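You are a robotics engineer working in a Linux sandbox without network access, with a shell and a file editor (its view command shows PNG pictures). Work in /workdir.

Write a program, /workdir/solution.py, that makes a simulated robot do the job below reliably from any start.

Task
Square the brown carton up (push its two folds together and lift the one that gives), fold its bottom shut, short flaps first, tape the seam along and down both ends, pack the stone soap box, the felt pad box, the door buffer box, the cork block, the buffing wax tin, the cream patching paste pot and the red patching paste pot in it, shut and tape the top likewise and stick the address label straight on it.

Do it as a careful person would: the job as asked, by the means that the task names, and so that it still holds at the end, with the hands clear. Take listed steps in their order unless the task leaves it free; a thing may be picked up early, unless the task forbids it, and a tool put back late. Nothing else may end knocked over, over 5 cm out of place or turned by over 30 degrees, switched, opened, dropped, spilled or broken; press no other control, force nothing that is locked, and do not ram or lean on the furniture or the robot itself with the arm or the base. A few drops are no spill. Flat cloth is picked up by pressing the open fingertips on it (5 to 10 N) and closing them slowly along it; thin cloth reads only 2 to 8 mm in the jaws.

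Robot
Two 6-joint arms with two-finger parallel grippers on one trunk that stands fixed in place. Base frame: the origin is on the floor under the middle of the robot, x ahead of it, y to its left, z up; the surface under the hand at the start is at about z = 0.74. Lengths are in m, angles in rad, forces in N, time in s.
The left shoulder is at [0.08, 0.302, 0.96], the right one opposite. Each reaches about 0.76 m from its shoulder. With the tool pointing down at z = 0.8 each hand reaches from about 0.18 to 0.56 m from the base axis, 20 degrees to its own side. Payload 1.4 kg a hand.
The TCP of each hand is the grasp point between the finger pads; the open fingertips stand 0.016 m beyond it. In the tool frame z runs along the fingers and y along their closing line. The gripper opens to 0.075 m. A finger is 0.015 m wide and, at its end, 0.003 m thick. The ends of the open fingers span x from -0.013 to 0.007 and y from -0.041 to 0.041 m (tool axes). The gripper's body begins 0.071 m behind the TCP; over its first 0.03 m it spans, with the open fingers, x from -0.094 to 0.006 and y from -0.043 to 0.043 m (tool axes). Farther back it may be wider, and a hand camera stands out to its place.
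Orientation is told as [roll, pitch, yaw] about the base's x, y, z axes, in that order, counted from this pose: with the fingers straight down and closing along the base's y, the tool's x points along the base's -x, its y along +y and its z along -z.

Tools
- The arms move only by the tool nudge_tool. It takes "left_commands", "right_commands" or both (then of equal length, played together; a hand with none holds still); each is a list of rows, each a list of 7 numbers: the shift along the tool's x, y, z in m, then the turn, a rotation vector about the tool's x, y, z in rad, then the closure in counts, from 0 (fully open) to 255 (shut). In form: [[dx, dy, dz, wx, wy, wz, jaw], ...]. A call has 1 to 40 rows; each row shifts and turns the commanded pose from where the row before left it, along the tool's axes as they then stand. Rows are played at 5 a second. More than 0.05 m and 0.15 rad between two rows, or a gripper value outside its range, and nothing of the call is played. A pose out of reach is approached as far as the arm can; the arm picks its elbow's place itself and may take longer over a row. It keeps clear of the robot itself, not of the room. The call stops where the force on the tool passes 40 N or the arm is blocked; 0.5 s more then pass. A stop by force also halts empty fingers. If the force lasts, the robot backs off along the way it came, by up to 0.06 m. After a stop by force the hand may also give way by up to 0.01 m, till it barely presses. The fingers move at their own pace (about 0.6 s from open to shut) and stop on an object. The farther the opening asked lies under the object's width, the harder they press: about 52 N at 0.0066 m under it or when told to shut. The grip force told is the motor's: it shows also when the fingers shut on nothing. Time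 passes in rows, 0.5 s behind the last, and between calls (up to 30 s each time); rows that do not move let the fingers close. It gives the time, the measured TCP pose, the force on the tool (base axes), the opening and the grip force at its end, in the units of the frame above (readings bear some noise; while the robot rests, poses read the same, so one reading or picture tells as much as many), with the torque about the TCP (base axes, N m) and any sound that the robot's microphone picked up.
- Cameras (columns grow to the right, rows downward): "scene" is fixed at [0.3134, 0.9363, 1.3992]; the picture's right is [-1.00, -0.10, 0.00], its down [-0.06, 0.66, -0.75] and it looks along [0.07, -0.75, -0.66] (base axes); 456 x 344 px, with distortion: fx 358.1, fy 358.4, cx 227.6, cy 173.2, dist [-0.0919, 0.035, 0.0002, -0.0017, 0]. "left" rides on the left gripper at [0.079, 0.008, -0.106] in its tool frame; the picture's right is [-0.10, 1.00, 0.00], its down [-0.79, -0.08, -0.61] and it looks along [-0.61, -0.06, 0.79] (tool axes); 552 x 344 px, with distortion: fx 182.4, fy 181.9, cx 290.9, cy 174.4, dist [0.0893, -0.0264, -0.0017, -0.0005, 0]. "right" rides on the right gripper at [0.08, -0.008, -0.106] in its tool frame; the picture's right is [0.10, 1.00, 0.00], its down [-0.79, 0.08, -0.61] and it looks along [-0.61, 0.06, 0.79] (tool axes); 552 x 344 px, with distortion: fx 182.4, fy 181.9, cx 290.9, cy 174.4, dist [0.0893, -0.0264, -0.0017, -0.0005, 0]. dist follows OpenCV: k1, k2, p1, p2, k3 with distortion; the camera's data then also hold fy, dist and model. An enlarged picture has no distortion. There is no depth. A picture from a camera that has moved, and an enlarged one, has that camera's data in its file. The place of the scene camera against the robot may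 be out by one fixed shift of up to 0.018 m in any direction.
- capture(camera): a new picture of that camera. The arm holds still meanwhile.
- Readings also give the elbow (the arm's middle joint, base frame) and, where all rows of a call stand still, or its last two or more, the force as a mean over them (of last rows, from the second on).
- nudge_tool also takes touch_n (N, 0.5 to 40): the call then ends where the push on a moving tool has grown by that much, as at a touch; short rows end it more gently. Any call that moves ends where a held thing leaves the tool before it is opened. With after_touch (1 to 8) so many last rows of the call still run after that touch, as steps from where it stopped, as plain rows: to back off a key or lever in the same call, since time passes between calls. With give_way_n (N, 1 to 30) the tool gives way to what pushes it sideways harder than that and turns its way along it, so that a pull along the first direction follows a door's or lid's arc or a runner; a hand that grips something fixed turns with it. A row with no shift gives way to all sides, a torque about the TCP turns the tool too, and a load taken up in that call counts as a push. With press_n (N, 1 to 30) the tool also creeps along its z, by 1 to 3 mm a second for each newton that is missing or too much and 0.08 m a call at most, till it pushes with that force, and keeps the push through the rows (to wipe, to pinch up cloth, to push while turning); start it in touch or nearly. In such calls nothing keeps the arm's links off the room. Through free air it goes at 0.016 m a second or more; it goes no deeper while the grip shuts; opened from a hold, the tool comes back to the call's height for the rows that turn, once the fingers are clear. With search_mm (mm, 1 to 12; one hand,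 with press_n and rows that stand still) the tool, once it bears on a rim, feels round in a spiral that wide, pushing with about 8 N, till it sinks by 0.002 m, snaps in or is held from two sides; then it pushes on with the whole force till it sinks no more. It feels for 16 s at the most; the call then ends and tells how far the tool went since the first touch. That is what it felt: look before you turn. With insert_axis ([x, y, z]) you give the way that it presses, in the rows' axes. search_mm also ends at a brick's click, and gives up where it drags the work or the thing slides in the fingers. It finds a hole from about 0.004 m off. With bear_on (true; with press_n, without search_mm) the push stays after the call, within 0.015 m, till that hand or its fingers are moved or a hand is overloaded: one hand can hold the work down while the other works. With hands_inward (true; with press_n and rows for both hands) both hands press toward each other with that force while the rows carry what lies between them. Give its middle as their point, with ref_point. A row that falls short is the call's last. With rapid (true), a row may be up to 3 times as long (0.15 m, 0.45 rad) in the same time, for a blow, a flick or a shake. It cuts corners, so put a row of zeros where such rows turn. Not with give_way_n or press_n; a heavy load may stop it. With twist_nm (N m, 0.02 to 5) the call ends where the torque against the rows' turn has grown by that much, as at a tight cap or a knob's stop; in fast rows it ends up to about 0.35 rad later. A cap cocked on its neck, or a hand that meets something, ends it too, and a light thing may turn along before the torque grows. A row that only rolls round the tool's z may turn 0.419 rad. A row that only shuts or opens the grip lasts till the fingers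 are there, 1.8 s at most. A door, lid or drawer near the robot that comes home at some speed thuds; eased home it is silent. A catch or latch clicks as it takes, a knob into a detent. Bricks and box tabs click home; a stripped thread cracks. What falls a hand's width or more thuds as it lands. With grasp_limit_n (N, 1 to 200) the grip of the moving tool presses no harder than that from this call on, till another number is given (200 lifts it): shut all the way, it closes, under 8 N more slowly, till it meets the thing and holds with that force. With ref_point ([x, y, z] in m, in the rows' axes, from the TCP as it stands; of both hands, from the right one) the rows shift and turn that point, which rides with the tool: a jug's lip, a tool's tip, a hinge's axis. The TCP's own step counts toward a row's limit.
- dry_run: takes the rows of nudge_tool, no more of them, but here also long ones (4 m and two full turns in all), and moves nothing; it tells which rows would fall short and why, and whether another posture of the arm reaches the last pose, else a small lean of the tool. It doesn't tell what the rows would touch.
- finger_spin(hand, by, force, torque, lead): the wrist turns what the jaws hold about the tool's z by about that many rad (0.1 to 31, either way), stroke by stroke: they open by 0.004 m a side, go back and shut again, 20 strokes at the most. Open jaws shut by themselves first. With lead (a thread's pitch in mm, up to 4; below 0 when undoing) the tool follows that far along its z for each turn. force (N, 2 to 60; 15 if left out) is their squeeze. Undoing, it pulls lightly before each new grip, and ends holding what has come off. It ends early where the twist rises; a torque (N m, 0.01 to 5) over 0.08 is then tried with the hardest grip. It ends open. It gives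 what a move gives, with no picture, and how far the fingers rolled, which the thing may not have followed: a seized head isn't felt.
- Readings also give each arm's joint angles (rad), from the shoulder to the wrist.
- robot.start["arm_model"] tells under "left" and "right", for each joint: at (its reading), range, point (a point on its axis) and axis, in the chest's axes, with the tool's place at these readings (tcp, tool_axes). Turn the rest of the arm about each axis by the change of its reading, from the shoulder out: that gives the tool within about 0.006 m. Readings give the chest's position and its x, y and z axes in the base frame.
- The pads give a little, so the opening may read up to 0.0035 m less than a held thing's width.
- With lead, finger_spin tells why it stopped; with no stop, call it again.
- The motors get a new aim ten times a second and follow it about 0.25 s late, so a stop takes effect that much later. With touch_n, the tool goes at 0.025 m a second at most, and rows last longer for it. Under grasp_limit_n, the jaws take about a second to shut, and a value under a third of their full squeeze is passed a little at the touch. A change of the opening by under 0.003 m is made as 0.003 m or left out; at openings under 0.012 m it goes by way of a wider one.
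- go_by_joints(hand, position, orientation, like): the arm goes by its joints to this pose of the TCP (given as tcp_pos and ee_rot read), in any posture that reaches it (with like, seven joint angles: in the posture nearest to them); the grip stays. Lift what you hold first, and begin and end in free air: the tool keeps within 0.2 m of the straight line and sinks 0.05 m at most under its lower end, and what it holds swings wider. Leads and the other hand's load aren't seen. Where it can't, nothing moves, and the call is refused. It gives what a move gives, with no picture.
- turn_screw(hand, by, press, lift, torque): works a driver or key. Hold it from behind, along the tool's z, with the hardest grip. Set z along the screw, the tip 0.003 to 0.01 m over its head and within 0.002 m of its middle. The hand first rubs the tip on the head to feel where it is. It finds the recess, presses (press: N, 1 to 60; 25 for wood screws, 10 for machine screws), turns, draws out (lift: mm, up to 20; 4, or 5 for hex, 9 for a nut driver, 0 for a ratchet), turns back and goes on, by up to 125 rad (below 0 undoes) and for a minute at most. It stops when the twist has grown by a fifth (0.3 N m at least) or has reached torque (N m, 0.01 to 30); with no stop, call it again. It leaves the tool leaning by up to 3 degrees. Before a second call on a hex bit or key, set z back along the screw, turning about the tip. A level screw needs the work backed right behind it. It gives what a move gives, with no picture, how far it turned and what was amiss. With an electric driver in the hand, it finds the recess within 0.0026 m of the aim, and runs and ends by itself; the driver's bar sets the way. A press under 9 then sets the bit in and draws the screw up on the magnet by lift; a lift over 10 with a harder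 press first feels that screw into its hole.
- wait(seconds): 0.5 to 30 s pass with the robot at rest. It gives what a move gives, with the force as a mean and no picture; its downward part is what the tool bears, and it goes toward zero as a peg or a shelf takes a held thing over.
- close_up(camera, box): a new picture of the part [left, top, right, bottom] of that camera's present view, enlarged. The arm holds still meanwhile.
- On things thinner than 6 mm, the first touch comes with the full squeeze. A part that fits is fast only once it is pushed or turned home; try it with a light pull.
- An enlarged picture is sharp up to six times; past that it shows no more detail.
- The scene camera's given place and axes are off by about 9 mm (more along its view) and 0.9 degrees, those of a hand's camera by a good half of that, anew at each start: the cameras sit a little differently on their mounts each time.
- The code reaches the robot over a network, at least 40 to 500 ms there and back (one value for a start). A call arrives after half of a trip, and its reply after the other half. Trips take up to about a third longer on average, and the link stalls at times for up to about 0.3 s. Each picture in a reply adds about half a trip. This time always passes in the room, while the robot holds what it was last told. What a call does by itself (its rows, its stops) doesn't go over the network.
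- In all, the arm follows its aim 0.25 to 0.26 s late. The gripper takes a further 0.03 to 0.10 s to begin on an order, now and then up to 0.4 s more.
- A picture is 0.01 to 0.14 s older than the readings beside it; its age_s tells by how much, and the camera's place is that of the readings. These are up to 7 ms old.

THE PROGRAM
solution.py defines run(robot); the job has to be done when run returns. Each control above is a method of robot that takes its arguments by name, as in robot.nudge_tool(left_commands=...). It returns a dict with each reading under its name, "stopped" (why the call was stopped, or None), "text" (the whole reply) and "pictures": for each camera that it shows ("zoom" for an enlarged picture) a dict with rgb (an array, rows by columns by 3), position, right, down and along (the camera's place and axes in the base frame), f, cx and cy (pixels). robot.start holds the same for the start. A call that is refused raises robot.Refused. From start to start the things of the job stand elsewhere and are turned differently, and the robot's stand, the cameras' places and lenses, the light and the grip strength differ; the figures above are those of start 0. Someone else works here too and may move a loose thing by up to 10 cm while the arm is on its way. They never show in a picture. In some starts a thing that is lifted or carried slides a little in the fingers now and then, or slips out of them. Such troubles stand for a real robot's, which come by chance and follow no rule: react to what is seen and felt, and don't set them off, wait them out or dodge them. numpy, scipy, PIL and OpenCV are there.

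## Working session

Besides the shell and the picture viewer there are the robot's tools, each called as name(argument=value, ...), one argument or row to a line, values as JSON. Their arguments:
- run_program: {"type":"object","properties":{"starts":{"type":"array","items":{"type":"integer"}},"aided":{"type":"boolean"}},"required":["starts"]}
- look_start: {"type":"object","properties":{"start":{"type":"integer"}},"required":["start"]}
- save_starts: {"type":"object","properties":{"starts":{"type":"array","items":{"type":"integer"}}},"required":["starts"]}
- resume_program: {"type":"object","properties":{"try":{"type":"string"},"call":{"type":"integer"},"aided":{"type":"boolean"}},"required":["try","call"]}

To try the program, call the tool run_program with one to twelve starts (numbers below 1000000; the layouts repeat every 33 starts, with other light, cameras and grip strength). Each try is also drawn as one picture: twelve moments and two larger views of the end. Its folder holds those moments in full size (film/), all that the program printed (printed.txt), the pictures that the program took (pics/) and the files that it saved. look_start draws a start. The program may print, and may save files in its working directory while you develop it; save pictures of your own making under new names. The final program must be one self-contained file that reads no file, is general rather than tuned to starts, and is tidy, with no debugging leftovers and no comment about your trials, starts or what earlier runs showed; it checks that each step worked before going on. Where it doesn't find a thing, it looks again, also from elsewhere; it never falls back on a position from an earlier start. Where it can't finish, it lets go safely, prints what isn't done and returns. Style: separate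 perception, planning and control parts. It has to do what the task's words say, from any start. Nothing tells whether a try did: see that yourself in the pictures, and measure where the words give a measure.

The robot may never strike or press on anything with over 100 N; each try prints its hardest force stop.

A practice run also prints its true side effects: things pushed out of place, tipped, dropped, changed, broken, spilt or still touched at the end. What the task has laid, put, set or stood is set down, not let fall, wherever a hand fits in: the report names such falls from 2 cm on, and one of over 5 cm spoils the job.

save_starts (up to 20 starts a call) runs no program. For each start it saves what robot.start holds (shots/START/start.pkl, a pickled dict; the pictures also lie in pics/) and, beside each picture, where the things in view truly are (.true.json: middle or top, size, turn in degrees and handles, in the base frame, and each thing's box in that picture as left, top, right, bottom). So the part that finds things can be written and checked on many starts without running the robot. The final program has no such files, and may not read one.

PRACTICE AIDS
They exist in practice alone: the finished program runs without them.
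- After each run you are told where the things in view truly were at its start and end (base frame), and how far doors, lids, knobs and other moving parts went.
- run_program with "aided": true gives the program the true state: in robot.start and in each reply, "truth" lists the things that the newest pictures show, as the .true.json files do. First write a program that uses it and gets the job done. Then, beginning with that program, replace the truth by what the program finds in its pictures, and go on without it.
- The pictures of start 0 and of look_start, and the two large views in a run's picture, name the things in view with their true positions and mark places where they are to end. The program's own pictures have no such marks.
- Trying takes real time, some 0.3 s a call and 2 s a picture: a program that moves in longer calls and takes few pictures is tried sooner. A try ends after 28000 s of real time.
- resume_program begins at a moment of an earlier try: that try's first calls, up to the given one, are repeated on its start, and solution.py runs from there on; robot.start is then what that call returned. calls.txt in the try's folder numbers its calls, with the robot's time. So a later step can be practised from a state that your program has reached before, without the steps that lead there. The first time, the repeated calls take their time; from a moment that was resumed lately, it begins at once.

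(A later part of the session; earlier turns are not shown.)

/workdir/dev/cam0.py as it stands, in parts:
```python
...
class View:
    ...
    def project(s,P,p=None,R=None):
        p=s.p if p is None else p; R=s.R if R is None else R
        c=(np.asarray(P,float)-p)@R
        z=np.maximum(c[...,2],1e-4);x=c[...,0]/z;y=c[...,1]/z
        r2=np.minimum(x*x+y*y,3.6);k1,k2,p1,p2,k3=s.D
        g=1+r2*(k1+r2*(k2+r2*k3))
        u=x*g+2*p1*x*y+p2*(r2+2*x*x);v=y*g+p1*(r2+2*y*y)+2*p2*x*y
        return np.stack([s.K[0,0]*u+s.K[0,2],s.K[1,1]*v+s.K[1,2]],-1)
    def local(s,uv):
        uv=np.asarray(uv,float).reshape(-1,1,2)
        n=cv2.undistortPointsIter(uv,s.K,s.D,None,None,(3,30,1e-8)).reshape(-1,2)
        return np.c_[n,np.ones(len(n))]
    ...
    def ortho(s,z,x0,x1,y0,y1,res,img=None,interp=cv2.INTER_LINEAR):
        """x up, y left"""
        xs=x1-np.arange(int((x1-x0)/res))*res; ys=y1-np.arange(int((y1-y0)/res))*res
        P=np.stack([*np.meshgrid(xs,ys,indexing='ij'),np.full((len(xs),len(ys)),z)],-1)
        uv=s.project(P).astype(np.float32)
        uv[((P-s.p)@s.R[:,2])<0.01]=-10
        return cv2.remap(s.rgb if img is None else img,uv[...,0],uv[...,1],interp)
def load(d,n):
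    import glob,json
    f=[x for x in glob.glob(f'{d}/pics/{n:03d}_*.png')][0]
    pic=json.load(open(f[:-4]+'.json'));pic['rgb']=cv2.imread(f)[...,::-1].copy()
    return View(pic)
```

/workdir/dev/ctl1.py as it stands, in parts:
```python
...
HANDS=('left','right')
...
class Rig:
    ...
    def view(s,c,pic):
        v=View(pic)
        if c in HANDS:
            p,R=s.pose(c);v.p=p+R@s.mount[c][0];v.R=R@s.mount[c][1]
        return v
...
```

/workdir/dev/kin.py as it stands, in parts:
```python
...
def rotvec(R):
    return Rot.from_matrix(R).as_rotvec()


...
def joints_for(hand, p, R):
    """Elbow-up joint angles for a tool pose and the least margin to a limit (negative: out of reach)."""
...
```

```bash
cd /workdir/dev; cat > t5.py <<'EOF'
from ctl1 import *
x,T,S,Q,G,H=pickle.load(open('../runs/005_start9/fit.pkl','rb'))
start,shots=pickle.load(open('../runs/005_start9/shots.pkl','rb'))
tr={t['name']:t for t in json.load(open('../shots/9/pics/000_scene.true.json'))} if isinstance(json.load(open('../shots/9/pics/000_scene.true.json')),list) else None
t=tr['address label'];R=rot(Z,np.radians(t['yaw']));C=np.array(t['centre'])
P=C+np.array([[-.038,-.057,0],[.038,-.057,0],[.038,.057,0],[-.038,.057,0]])@R.T
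ims=[]
for i,(h,pic,r,cmd) in enumerate(shots):
    if h!='right': continue
    v=View(pic);v.p,v.R=T[i][0],T[i][1]
    u=v.project(P)
    if u[:,0].min()<0 or u[:,0].max()>552 or u[:,1].min()<0 or u[:,1].max()>260: continue
    o=v.ortho(0.815,C[0]-.11,C[0]+.11,C[1]-.11,C[1]+.11,0.0007)[...,::-1].copy()
    cv2.polylines(o,[np.int32(np.c_[(C[1]+.11-P[:,1]),(C[0]+.11-P[:,0])]/0.0007)],True,(0,255,0),1);ims.append(o)
for n in ('205','215','217','222'):
    v,poses,T_=pickle.load(open(f'../runs/031_start9/v/{n}_r_.pkl','rb'))
    o=v.ortho(0.815,C[0]-.11,C[0]+.11,C[1]-.11,C[1]+.11,0.0007)[...,::-1].copy()
    cv2.polylines(o,[np.int32(np.c_[(C[1]+.11-P[:,1]),(C[0]+.11-P[:,0])]/0.0007)],True,(0,0,255),1);ims.append(o)
while len(ims)%5: ims.append(ims[0]*0)
cv2.imwrite('../tmp/m.png',np.vstack([np.hstack(ims[i:i+5]) for i in range(0,len(ims),5)]))
EOF
python3 t5.py
```

```text
Traceback (most recent call last):
  File "/workdir/dev/t5.py", line 5, in <module>
    t=tr['address label'];R=rot(Z,np.radians(t['yaw']));C=np.array(t['centre'])
      ~~^^^^^^^^^^^^^^^^^
TypeError: 'NoneType' object is not subscriptable
```

View /workdir/tmp/m.png

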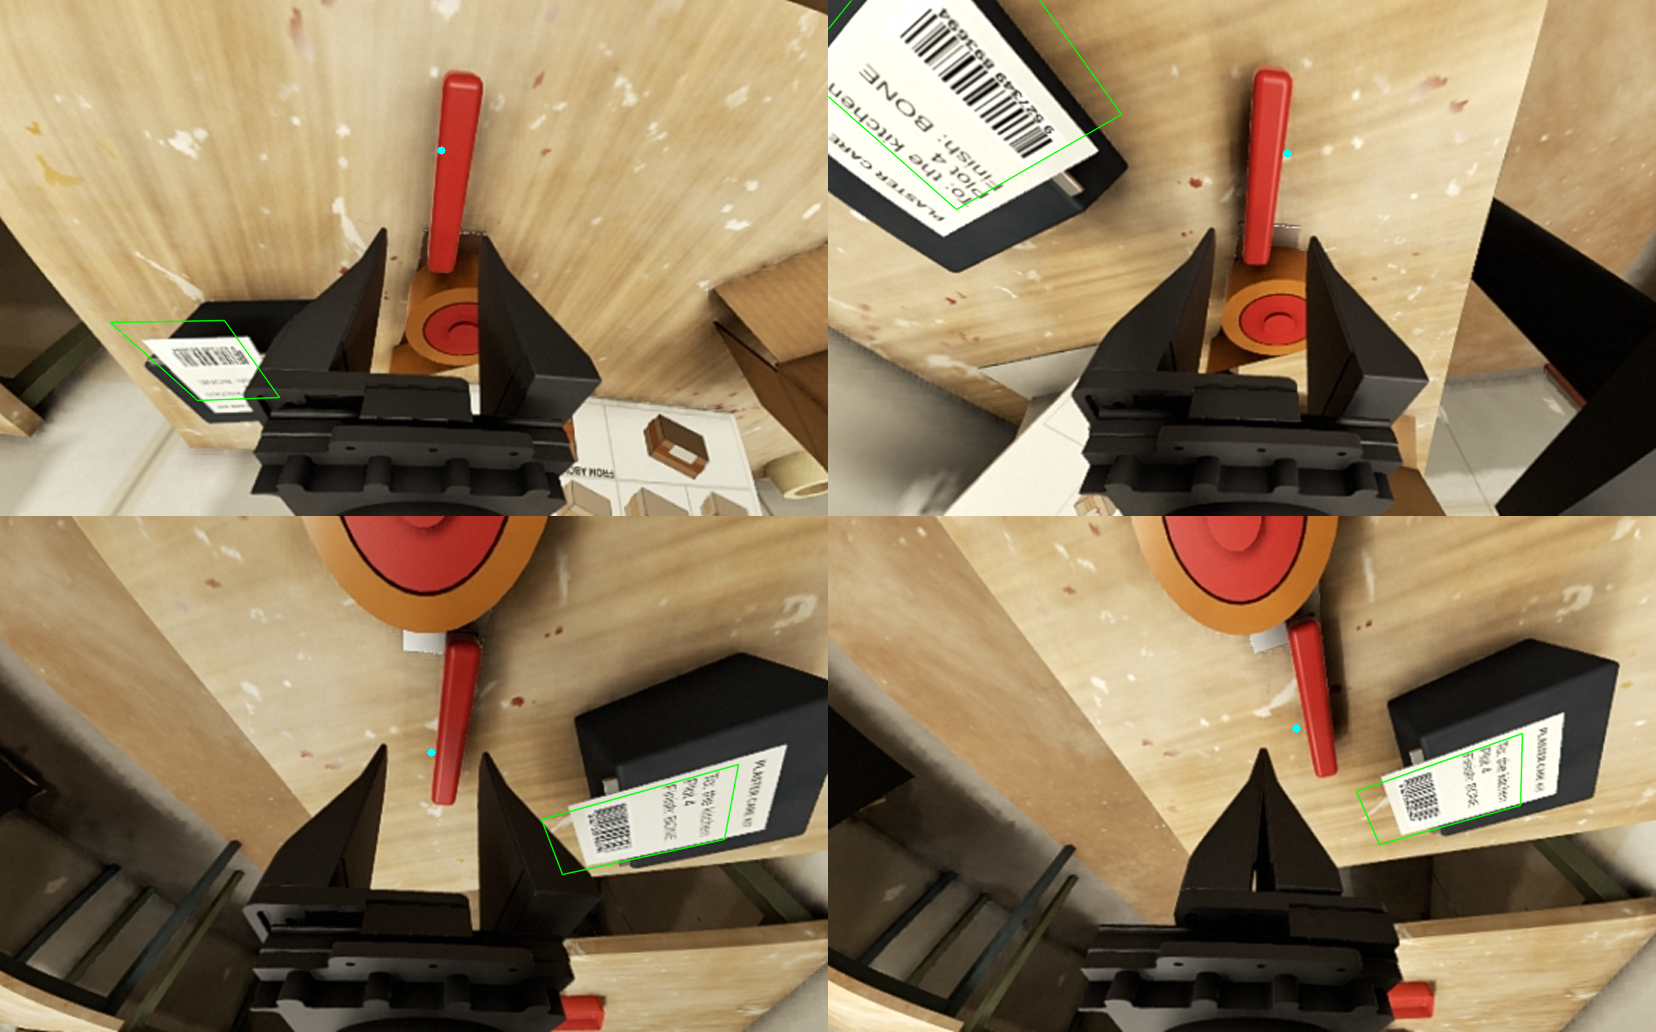

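```bash
cd /workdir/dev; sed -i "s/^tr=.*/tr={'address label':dict(centre=[0.611,-0.557,0.815],yaw=-79)}/" t5.py; python3 t5.py
```

```text
(no output)
```

View /workdir/tmp/m.png

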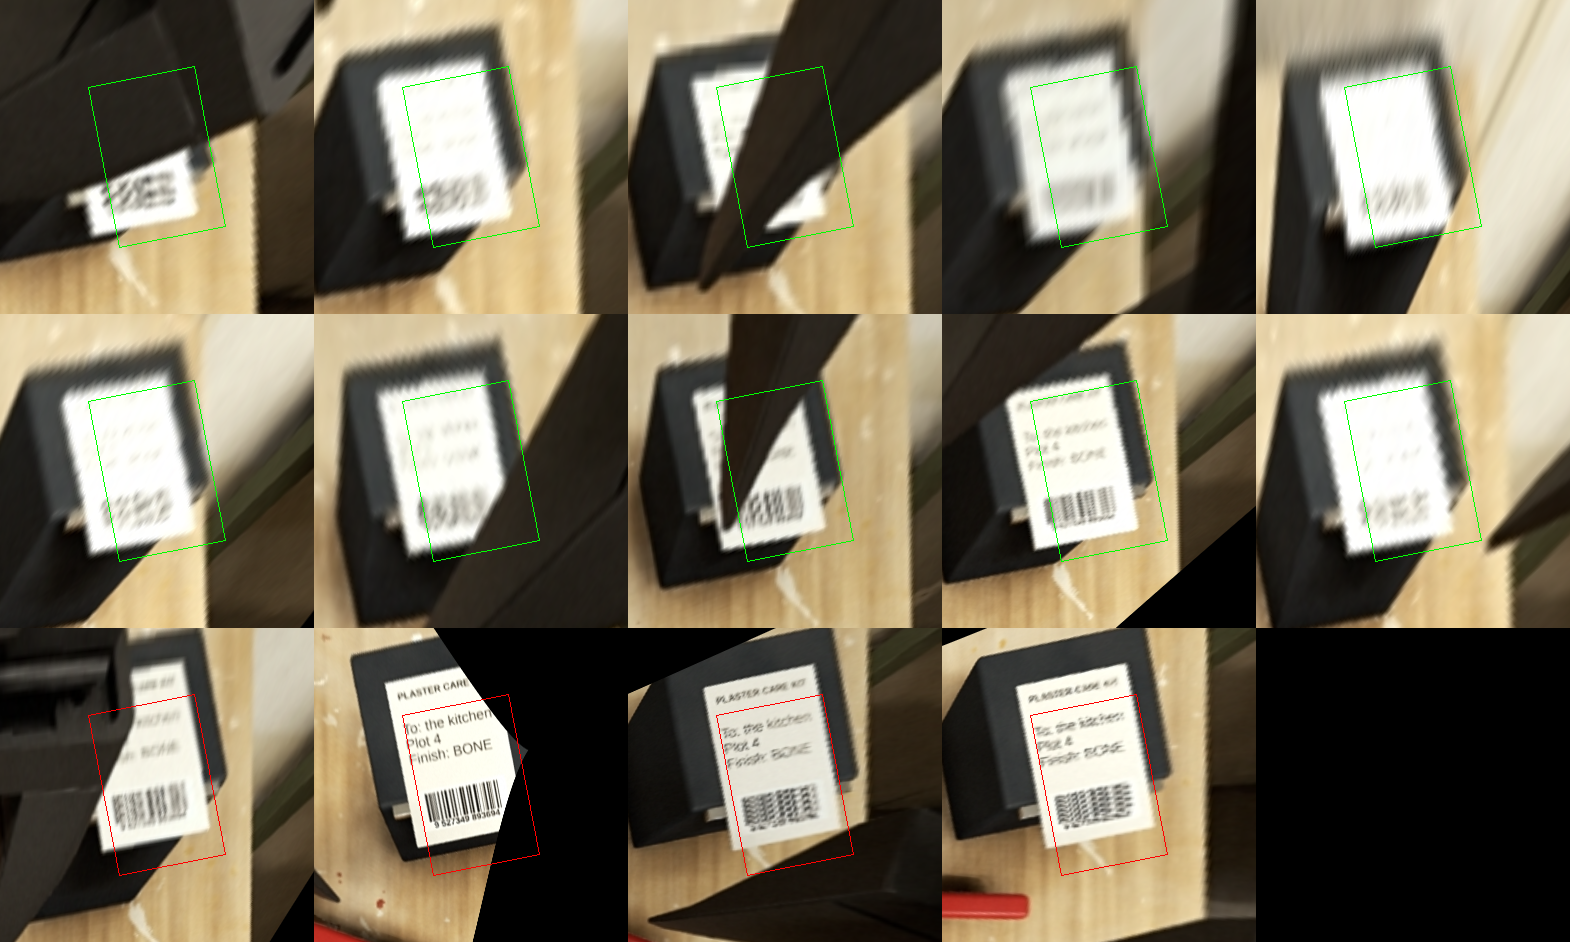

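```bash
cd /workdir; python3 -c "
import cv2,glob,numpy as np
ims=[]
for d in ['shots/9','runs/005_start9','runs/006_start9','runs/007_start9','runs/008_start9']:
    f=sorted(glob.glob(d+'/pics/000_*'));print(d,f[:8])
a=cv2.imread('shots/9/pics/000_right.png').astype(float)
for d in ['runs/005_start9','runs/008_start9']:
    for c in ('right','left','scene'):
        f=glob.glob(d+f'/pics/000_{c}.png')
        if f: print(d,c,np.abs(cv2.imread(f[0]).astype(float)-cv2.imread(f'shots/9/pics/000_{c}.png')).mean())
"; cd dev; cat > t6.py <<'EOF'
from ctl1 import *
x,T,S,Q,G,H=pickle.load(open('../runs/005_start9/fit.pkl','rb'))
start,shots=pickle.load(open('../runs/005_start9/shots.pkl','rb'))
st=pickle.load(open('../runs/031_start9/ck_gun.pkl','rb'))
print(st['off'],st['comp'],st['mount'],st['F'],st['bias'])
g=Rig(type('R',(),dict(start={})),state=st)
for i,(h,pic,r,cmd) in enumerate(shots[:8]):
    g.r=r;g.F={h:np.zeros(3) for h in HANDS};v=g.view(h,pic);print(h,(v.p-T[i][0])*1000,np.degrees(rotvec(v.R@T[i][1].T)),np.degrees(Q[i]).round())
print(st['r']['right_joint angles'],st['r']['right_tcp_pos'],st['r']['chest position'],st['r']['chest axes'])
print(shots[0][2]['chest position'],shots[0][2]['chest axes'])
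EOF
python3 t6.py
```

```text
shots/9 ['shots/9/pics/000_left.json', 'shots/9/pics/000_left.png', 'shots/9/pics/000_left.true.json', 'shots/9/pics/000_right.json', 'shots/9/pics/000_right.png', 'shots/9/pics/000_right.true.json', 'shots/9/pics/000_scene.json', 'shots/9/pics/000_scene.png']
runs/005_start9 ['runs/005_start9/pics/000_left.json', 'runs/005_start9/pics/000_left.png', 'runs/005_start9/pics/000_right.json', 'runs/005_start9/pics/000_right.png', 'runs/005_start9/pics/000_scene.json', 'runs/005_start9/pics/000_scene.png']
runs/006_start9 ['runs/006_start9/pics/000_left.json', 'runs/006_start9/pics/000_left.png', 'runs/006_start9/pics/000_right.json', 'runs/006_start9/pics/000_right.png', 'runs/006_start9/pics/000_scene.json', 'runs/006_start9/pics/000_scene.png']
runs/007_start9 ['runs/007_start9/pics/000_left.json', 'runs/007_start9/pics/000_left.png', 'runs/007_start9/pics/000_right.json', 'runs/007_start9/pics/000_right.png', 'runs/007_start9/pics/000_scene.json', 'runs/007_start9/pics/000_scene.png']
runs/008_start9 ['runs/008_start9/pics/000_left.json', 'runs/008_start9/pics/000_left.png', 'runs/008_start9/pics/000_right.json', 'runs/008_start9/pics/000_right.png', 'runs/008_start9/pics/000_scene.json', 'runs/008_start9/pics/000_scene.png']
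runs/005_start9 right 0.0
runs/005_start9 left 0.0
runs/005_start9 scene 0.0
runs/008_start9 right 0.0
runs/008_start9 left 0.0
runs/008_start9 scene 0.0
{'left': array([ 0.01  ,  0.0063, -0.0446, -0.0525,  0.0046, -0.0171]), 'right': array([ 0.0002,  0.0026, -0.001 , -0.0741, -0.0571,  0.0203])} {'left': array([ 0.    , -0.002 ,  0.0129,  0.0017,  0.0015,  0.0061]), 'right': array([ 0.    , -0.0013,  0.0031,  0.0122,  0.0022,  0.0156])} {'left': (array([ 0.0805,  0.0077, -0.1001]), array([[-0.0976, -0.7875, -0.6086],
       [ 0.9952, -0.0794, -0.0568],
       [-0.0035, -0.6112,  0.7915]])), 'right': (array([ 0.0796, -0.0071, -0.1048]), array([[ 0.097 , -0.7842, -0.6129],
       [ 0.9953,  0.0754,  0.0609],
       [-0.0016, -0.6159,  0.7878]]))} {'left': array([0., 0., 0.]), 'right': array([0., 0., 0.])} {'left': array([ 0.,  0.,  0., -0.,  0.,  0.]), 'right': array([ 0.    , -0.0077,  0.0107, -0.0036,  0.    ,  0.    ])}
left [-0.0496  3.1342 -1.4613] [ 0.4233 -0.0148  0.1961] [-27.  23.  93.  56.  88.  46.]
right [-0.5554  0.505  -0.3912] [-0.0962  0.1104  0.0064] [  2.   3. 126.  31.  87. -66.]
left [-1.4407 -1.729   0.298 ] [ 0.0823 -0.2175 -0.1646] [-5. 23. 96. 64. 79.  5.]
right [-4.164   0.4003  4.1578] [-0.1403  0.1539 -0.7417] [-10.   4.  86.  79.  63. -39.]
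left [-1.2042  1.3655 -2.2196] [0.0596 0.2531 0.0959] [-31.  -4. 112.  54.  70. -59.]
right [0.825  3.9703 1.8406] [ 0.1379 -0.1068  0.3491] [-1. 16. 79. 71. 73. 30.]
left [ 0.0852  0.1826 -1.7653] [ 0.1125  0.174  -0.0365] [-20.  16. 100.  38.  77.   3.]
right [-0.3559  1.2699  1.2007] [-0.0297 -0.0174  0.1741] [ 17.  -5. 101.  69. 118.  -4.]
[-0.421, 0.782, 0.0, 1.121, 1.316, 1.607, 1.51] [0.4737, -0.4436, 0.8838] [-0.0003, 0.0002, 0.9602] [[1.0, 0.0, 0.0], [0.0, 1.0, 0.0], [0.0, 0.0, 1.0]]
[-0.0003, 0.0002, 0.9602] [[1.0, 0.0, 0.0], [0.0, 1.0, 0.0], [0.0, 0.0, 1.0]]
```

```bash
cd /workdir/dev; cat > t7.py <<'EOF'
from ctl1 import *
import glob
x,T,S,Q,G,H=pickle.load(open('../runs/005_start9/fit.pkl','rb'))
start,shots=pickle.load(open('../runs/005_start9/shots.pkl','rb'))
X0,X1,Y0,Y1,RES=0.3,0.85,-0.75,0.75,0.001
sift=cv2.SIFT_create(contrastThreshold=0.015)
def feats(v):
    m=(cv2.GaussianBlur(v.rgb.max(2),(0,0),1)>110).astype(np.uint8)*255
    m=cv2.erode(m,np.ones((7,7),np.uint8),borderValue=0)
    o=v.ortho(0.74,X0,X1,Y0,Y1,RES,interp=cv2.INTER_CUBIC);mo=v.ortho(0.74,X0,X1,Y0,Y1,RES,m)
    xs=X1-np.arange(o.shape[0])*RES;ys=Y1-np.arange(o.shape[1])*RES
    mo[np.hypot(xs[:,None]-v.p[0],ys[None]-v.p[1])>1.5*(v.p[2]-.74)]=0
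    kp=[k for k in sift.detect(o[...,2].copy(),(mo>200).astype(np.uint8)) if k.size<20]
    for k in kp: k.angle=0
    kp,de=sift.compute(o[...,2].copy(),list({k.pt:k for k in kp}.values()))
    return np.array([[X1-k.pt[1]*RES,Y1-k.pt[0]*RES,0.74] for k in kp]).reshape(-1,3),de
F=[]
for i,(h,pic,r,cmd) in enumerate(shots):
    v=View(pic);v.p,v.R=T[i][0],T[i][1];F.append(feats(v))
PW=np.vstack([f[0] for f in F if len(f[0])]);DW=np.vstack([f[1] for f in F if len(f[0])])
for fn in sorted(glob.glob('../runs/0[0-3]*_start9/v/*_[rl]_*.pkl')):
    v,poses,_=pickle.load(open(fn,'rb'));h='right' if '_r_' in fn else 'left'
    P,de=feats(v)
    if len(P)<20: continue
    E=np.sqrt(np.maximum((de*de).sum(1)[:,None]+(DW*DW).sum(1)[None]-2*de@DW.T,0));E[np.linalg.norm(P[:,None]-PW[None],axis=2)>0.04]=1e4
    j=E.argmin(1);ok=E[np.arange(len(P)),j]<200
    if ok.sum()<15: continue
    n=v.local(v.project(P[ok]))[:,:2]
    rv=cv2.Rodrigues(v.R.T)[0];tv=(-v.R.T@v.p).reshape(3,1)
    s,rv,tv,inl=cv2.solvePnPRansac(PW[j[ok]],n,np.eye(3),None,rv.copy(),tv.copy(),True,300,0.008)
    if not s or len(inl)<15: continue
    R=cv2.Rodrigues(rv)[0].T;p=-R@tv.ravel()
    tcp=p+R@v.R.T@(poses[h][0]-v.p)
    print(fn[8:12],os.path.basename(fn)[:6],len(inl),'tcp err',((tcp-poses[h][0])*1000).round(0),'rot',np.degrees(rotvec(R@v.R.T)).round(1),'q',np.degrees(joints_for(h,*poses[h])[0]).round())
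print(np.degrees([q for q,k in zip(Q,H) if k==1]).round())
EOF
python3 t7.py
```

```text
[[   2.    3.  126.   31.   87.  -66.]
 [ -10.    4.   86.   79.   63.  -39.]
 [  -1.   16.   79.   71.   73.   30.]
 [  17.   -5.  101.   69.  118.   -4.]
 [ -15.  -13.  118.   40.   73.  -52.]
 [ -11.    8.   91.   71.   96.   -5.]
 [  21.    3.  112.   57.   91.  -27.]
 [ -12.  -13.  133.   40.   81.   38.]
 [ -24.   15.  105.   64.   73.  -10.]
 [ -12.  -13.  152.   -3.  100.  -43.]
 [   9.    7.  116.   40.  105.  -10.]
 [ -37.   12.   94.   74.   71.  -19.]
 [ -13.   18.   97.   76.  103.   51.]
 [  -3.    4.  124.   36.   71.   22.]
 [ -11.   30.   76.   65.  105.  -21.]
 [  20.   26.   82.   50.  103.   15.]
 [  12.   -4.  114.   51.  105.  -29.]
 [ -10.   38.   69.   60.   81.   -1.]
 [ -30.   -1.  117.   31.   81.   10.]
 [   5.    8.  117.   53.   56.   -4.]
 [   3.   10.  109.   48.   94.  -21.]
 [ -40.   10.  110.   59.   46. -101.]]
```

```bash
cd /workdir/dev; sed -i 's/    if ok.sum()<15: continue/    print(fn[8:],len(P),ok.sum(),(np.median(PW[j[ok]]-P[ok],0)*1000).round(0) if ok.sum() else 0)\n    if ok.sum()<15: continue/; s/^print(np.degrees(\[q for.*//' t7.py; python3 t7.py 2>&1 | tail -50
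```

```text
006_start9/v/008_r_.pkl 70 28 [-4.  1.  0.]
006_start9/v/019_r_.pkl 46 7 [-29.   6.   0.]
008_start9/v/020_r_.pkl 52 11 [  1. -26.   0.]
008_start9/v/021_l_.pkl 78 26 [-4.  9.  0.]
008_start9/v/025_l_.pkl 70 27 [-4. 10.  0.]
008_start9/v/029_l_.pkl 61 24 [-4.  9.  0.]
008_start9/v/034_l_.pkl 65 24 [-4.  9.  0.]
009_start9/v/021_r_.pkl 54 8 [ 9. 10.  0.]
009_start9/v/022_l_.pkl 54 18 [-4.  9.  0.]
009_start9/v/027_l_.pkl 65 18 [-4.  9.  0.]
009_start9/v/031_l_.pkl 62 14 [-4.  9.  0.]
009_start9/v/036_l_.pkl 38 5 [-5.  8.  0.]
010_start9/v/053_l_.pkl 224 143 [-5.  3.  0.]
010_start9/v/060_l_.pkl 407 251 [-5.  4.  0.]
011_start9/v/067_l_.pkl 600 384 [1. 2. 0.]
012_start9/v/085_l_.pkl 157 48 [-10.   4.   0.]
012_start9/v/086_r_.pkl 147 1 [-18.  11.   0.]
017_start9/v/072_l_.pkl 20 4 [-5.  6.  0.]
017_start9/v/084_l_.pkl 760 263 [1. 5. 0.]
019_start9/v/107_l_.pkl 246 132 [ 6. 12.  0.]
019_start9/v/122_l_.pkl 49 5 [ 1. -4.  0.]
022_start9/v/070_l_.pkl 63 16 [ 5. 16.  0.]
022_start9/v/084_r_.pkl 276 90 [-0. -4.  0.]
023_start9/v/102_l_.pkl 134 30 [-10.  15.   0.]
024_start9/v/112_l_.pkl 130 35 [ 5. 10.  0.]
025_start9/v/112_l_.pkl 276 97 [9. 8. 0.]
026_start9/v/113_l_.pkl 321 125 [12. 13.  0.]
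027_start9/v/115_r_.pkl 82 17 [ -3. -13.   0.]
030_start9/v/109_r_.pkl 237 35 [ -1. -16.   0.]
030_start9/v/112_r_.pkl 364 47 [ -0. -20.   0.]
030_start9/v/117_r_.pkl 344 61 [ -4. -22.   0.]
030_start9/v/121_r_.pkl 365 49 [ -3. -24.   0.]
030_start9/v/126_r_.pkl 323 67 [ -3. -20.   0.]
030_start9/v/129_r_.pkl 441 67 [ -3. -23.   0.]
030_start9/v/134_r_.pkl 358 78 [ -6. -26.   0.]
030_start9/v/138_r_.pkl 407 68 [ -4. -24.   0.]
030_start9/v/145_r_.pkl 340 94 [-6. -3.  0.]
030_start9/v/148_r_.pkl 457 115 [-6. -1.  0.]
030_start9/v/153_r_.pkl 410 100 [-6. -4.  0.]
030_start9/v/156_r_.pkl 403 105 [-4. -3.  0.]
030_start9/v/161_r_.pkl 385 98 [-8. -1.  0.]
030_start9/v/164_r_.pkl 422 91 [-4.  4.  0.]
030_start9/v/169_r_.pkl 311 82 [-7. 10.  0.]
030_start9/v/172_r_.pkl 359 89 [-5.  4.  0.]
031_start9/v/205_r_.pkl 420 220 [-6.  4.  0.]
031_start9/v/210_r_.pkl 287 135 [-4.  5.  0.]
031_start9/v/215_r_.pkl 438 94 [-7.  6.  0.]
031_start9/v/217_r_.pkl 392 89 [-5.  5.  0.]
031_start9/v/220_r_.pkl 205 76 [-5.  2.  0.]
031_start9/v/222_r_.pkl 548 125 [-7.  4.  0.]
```

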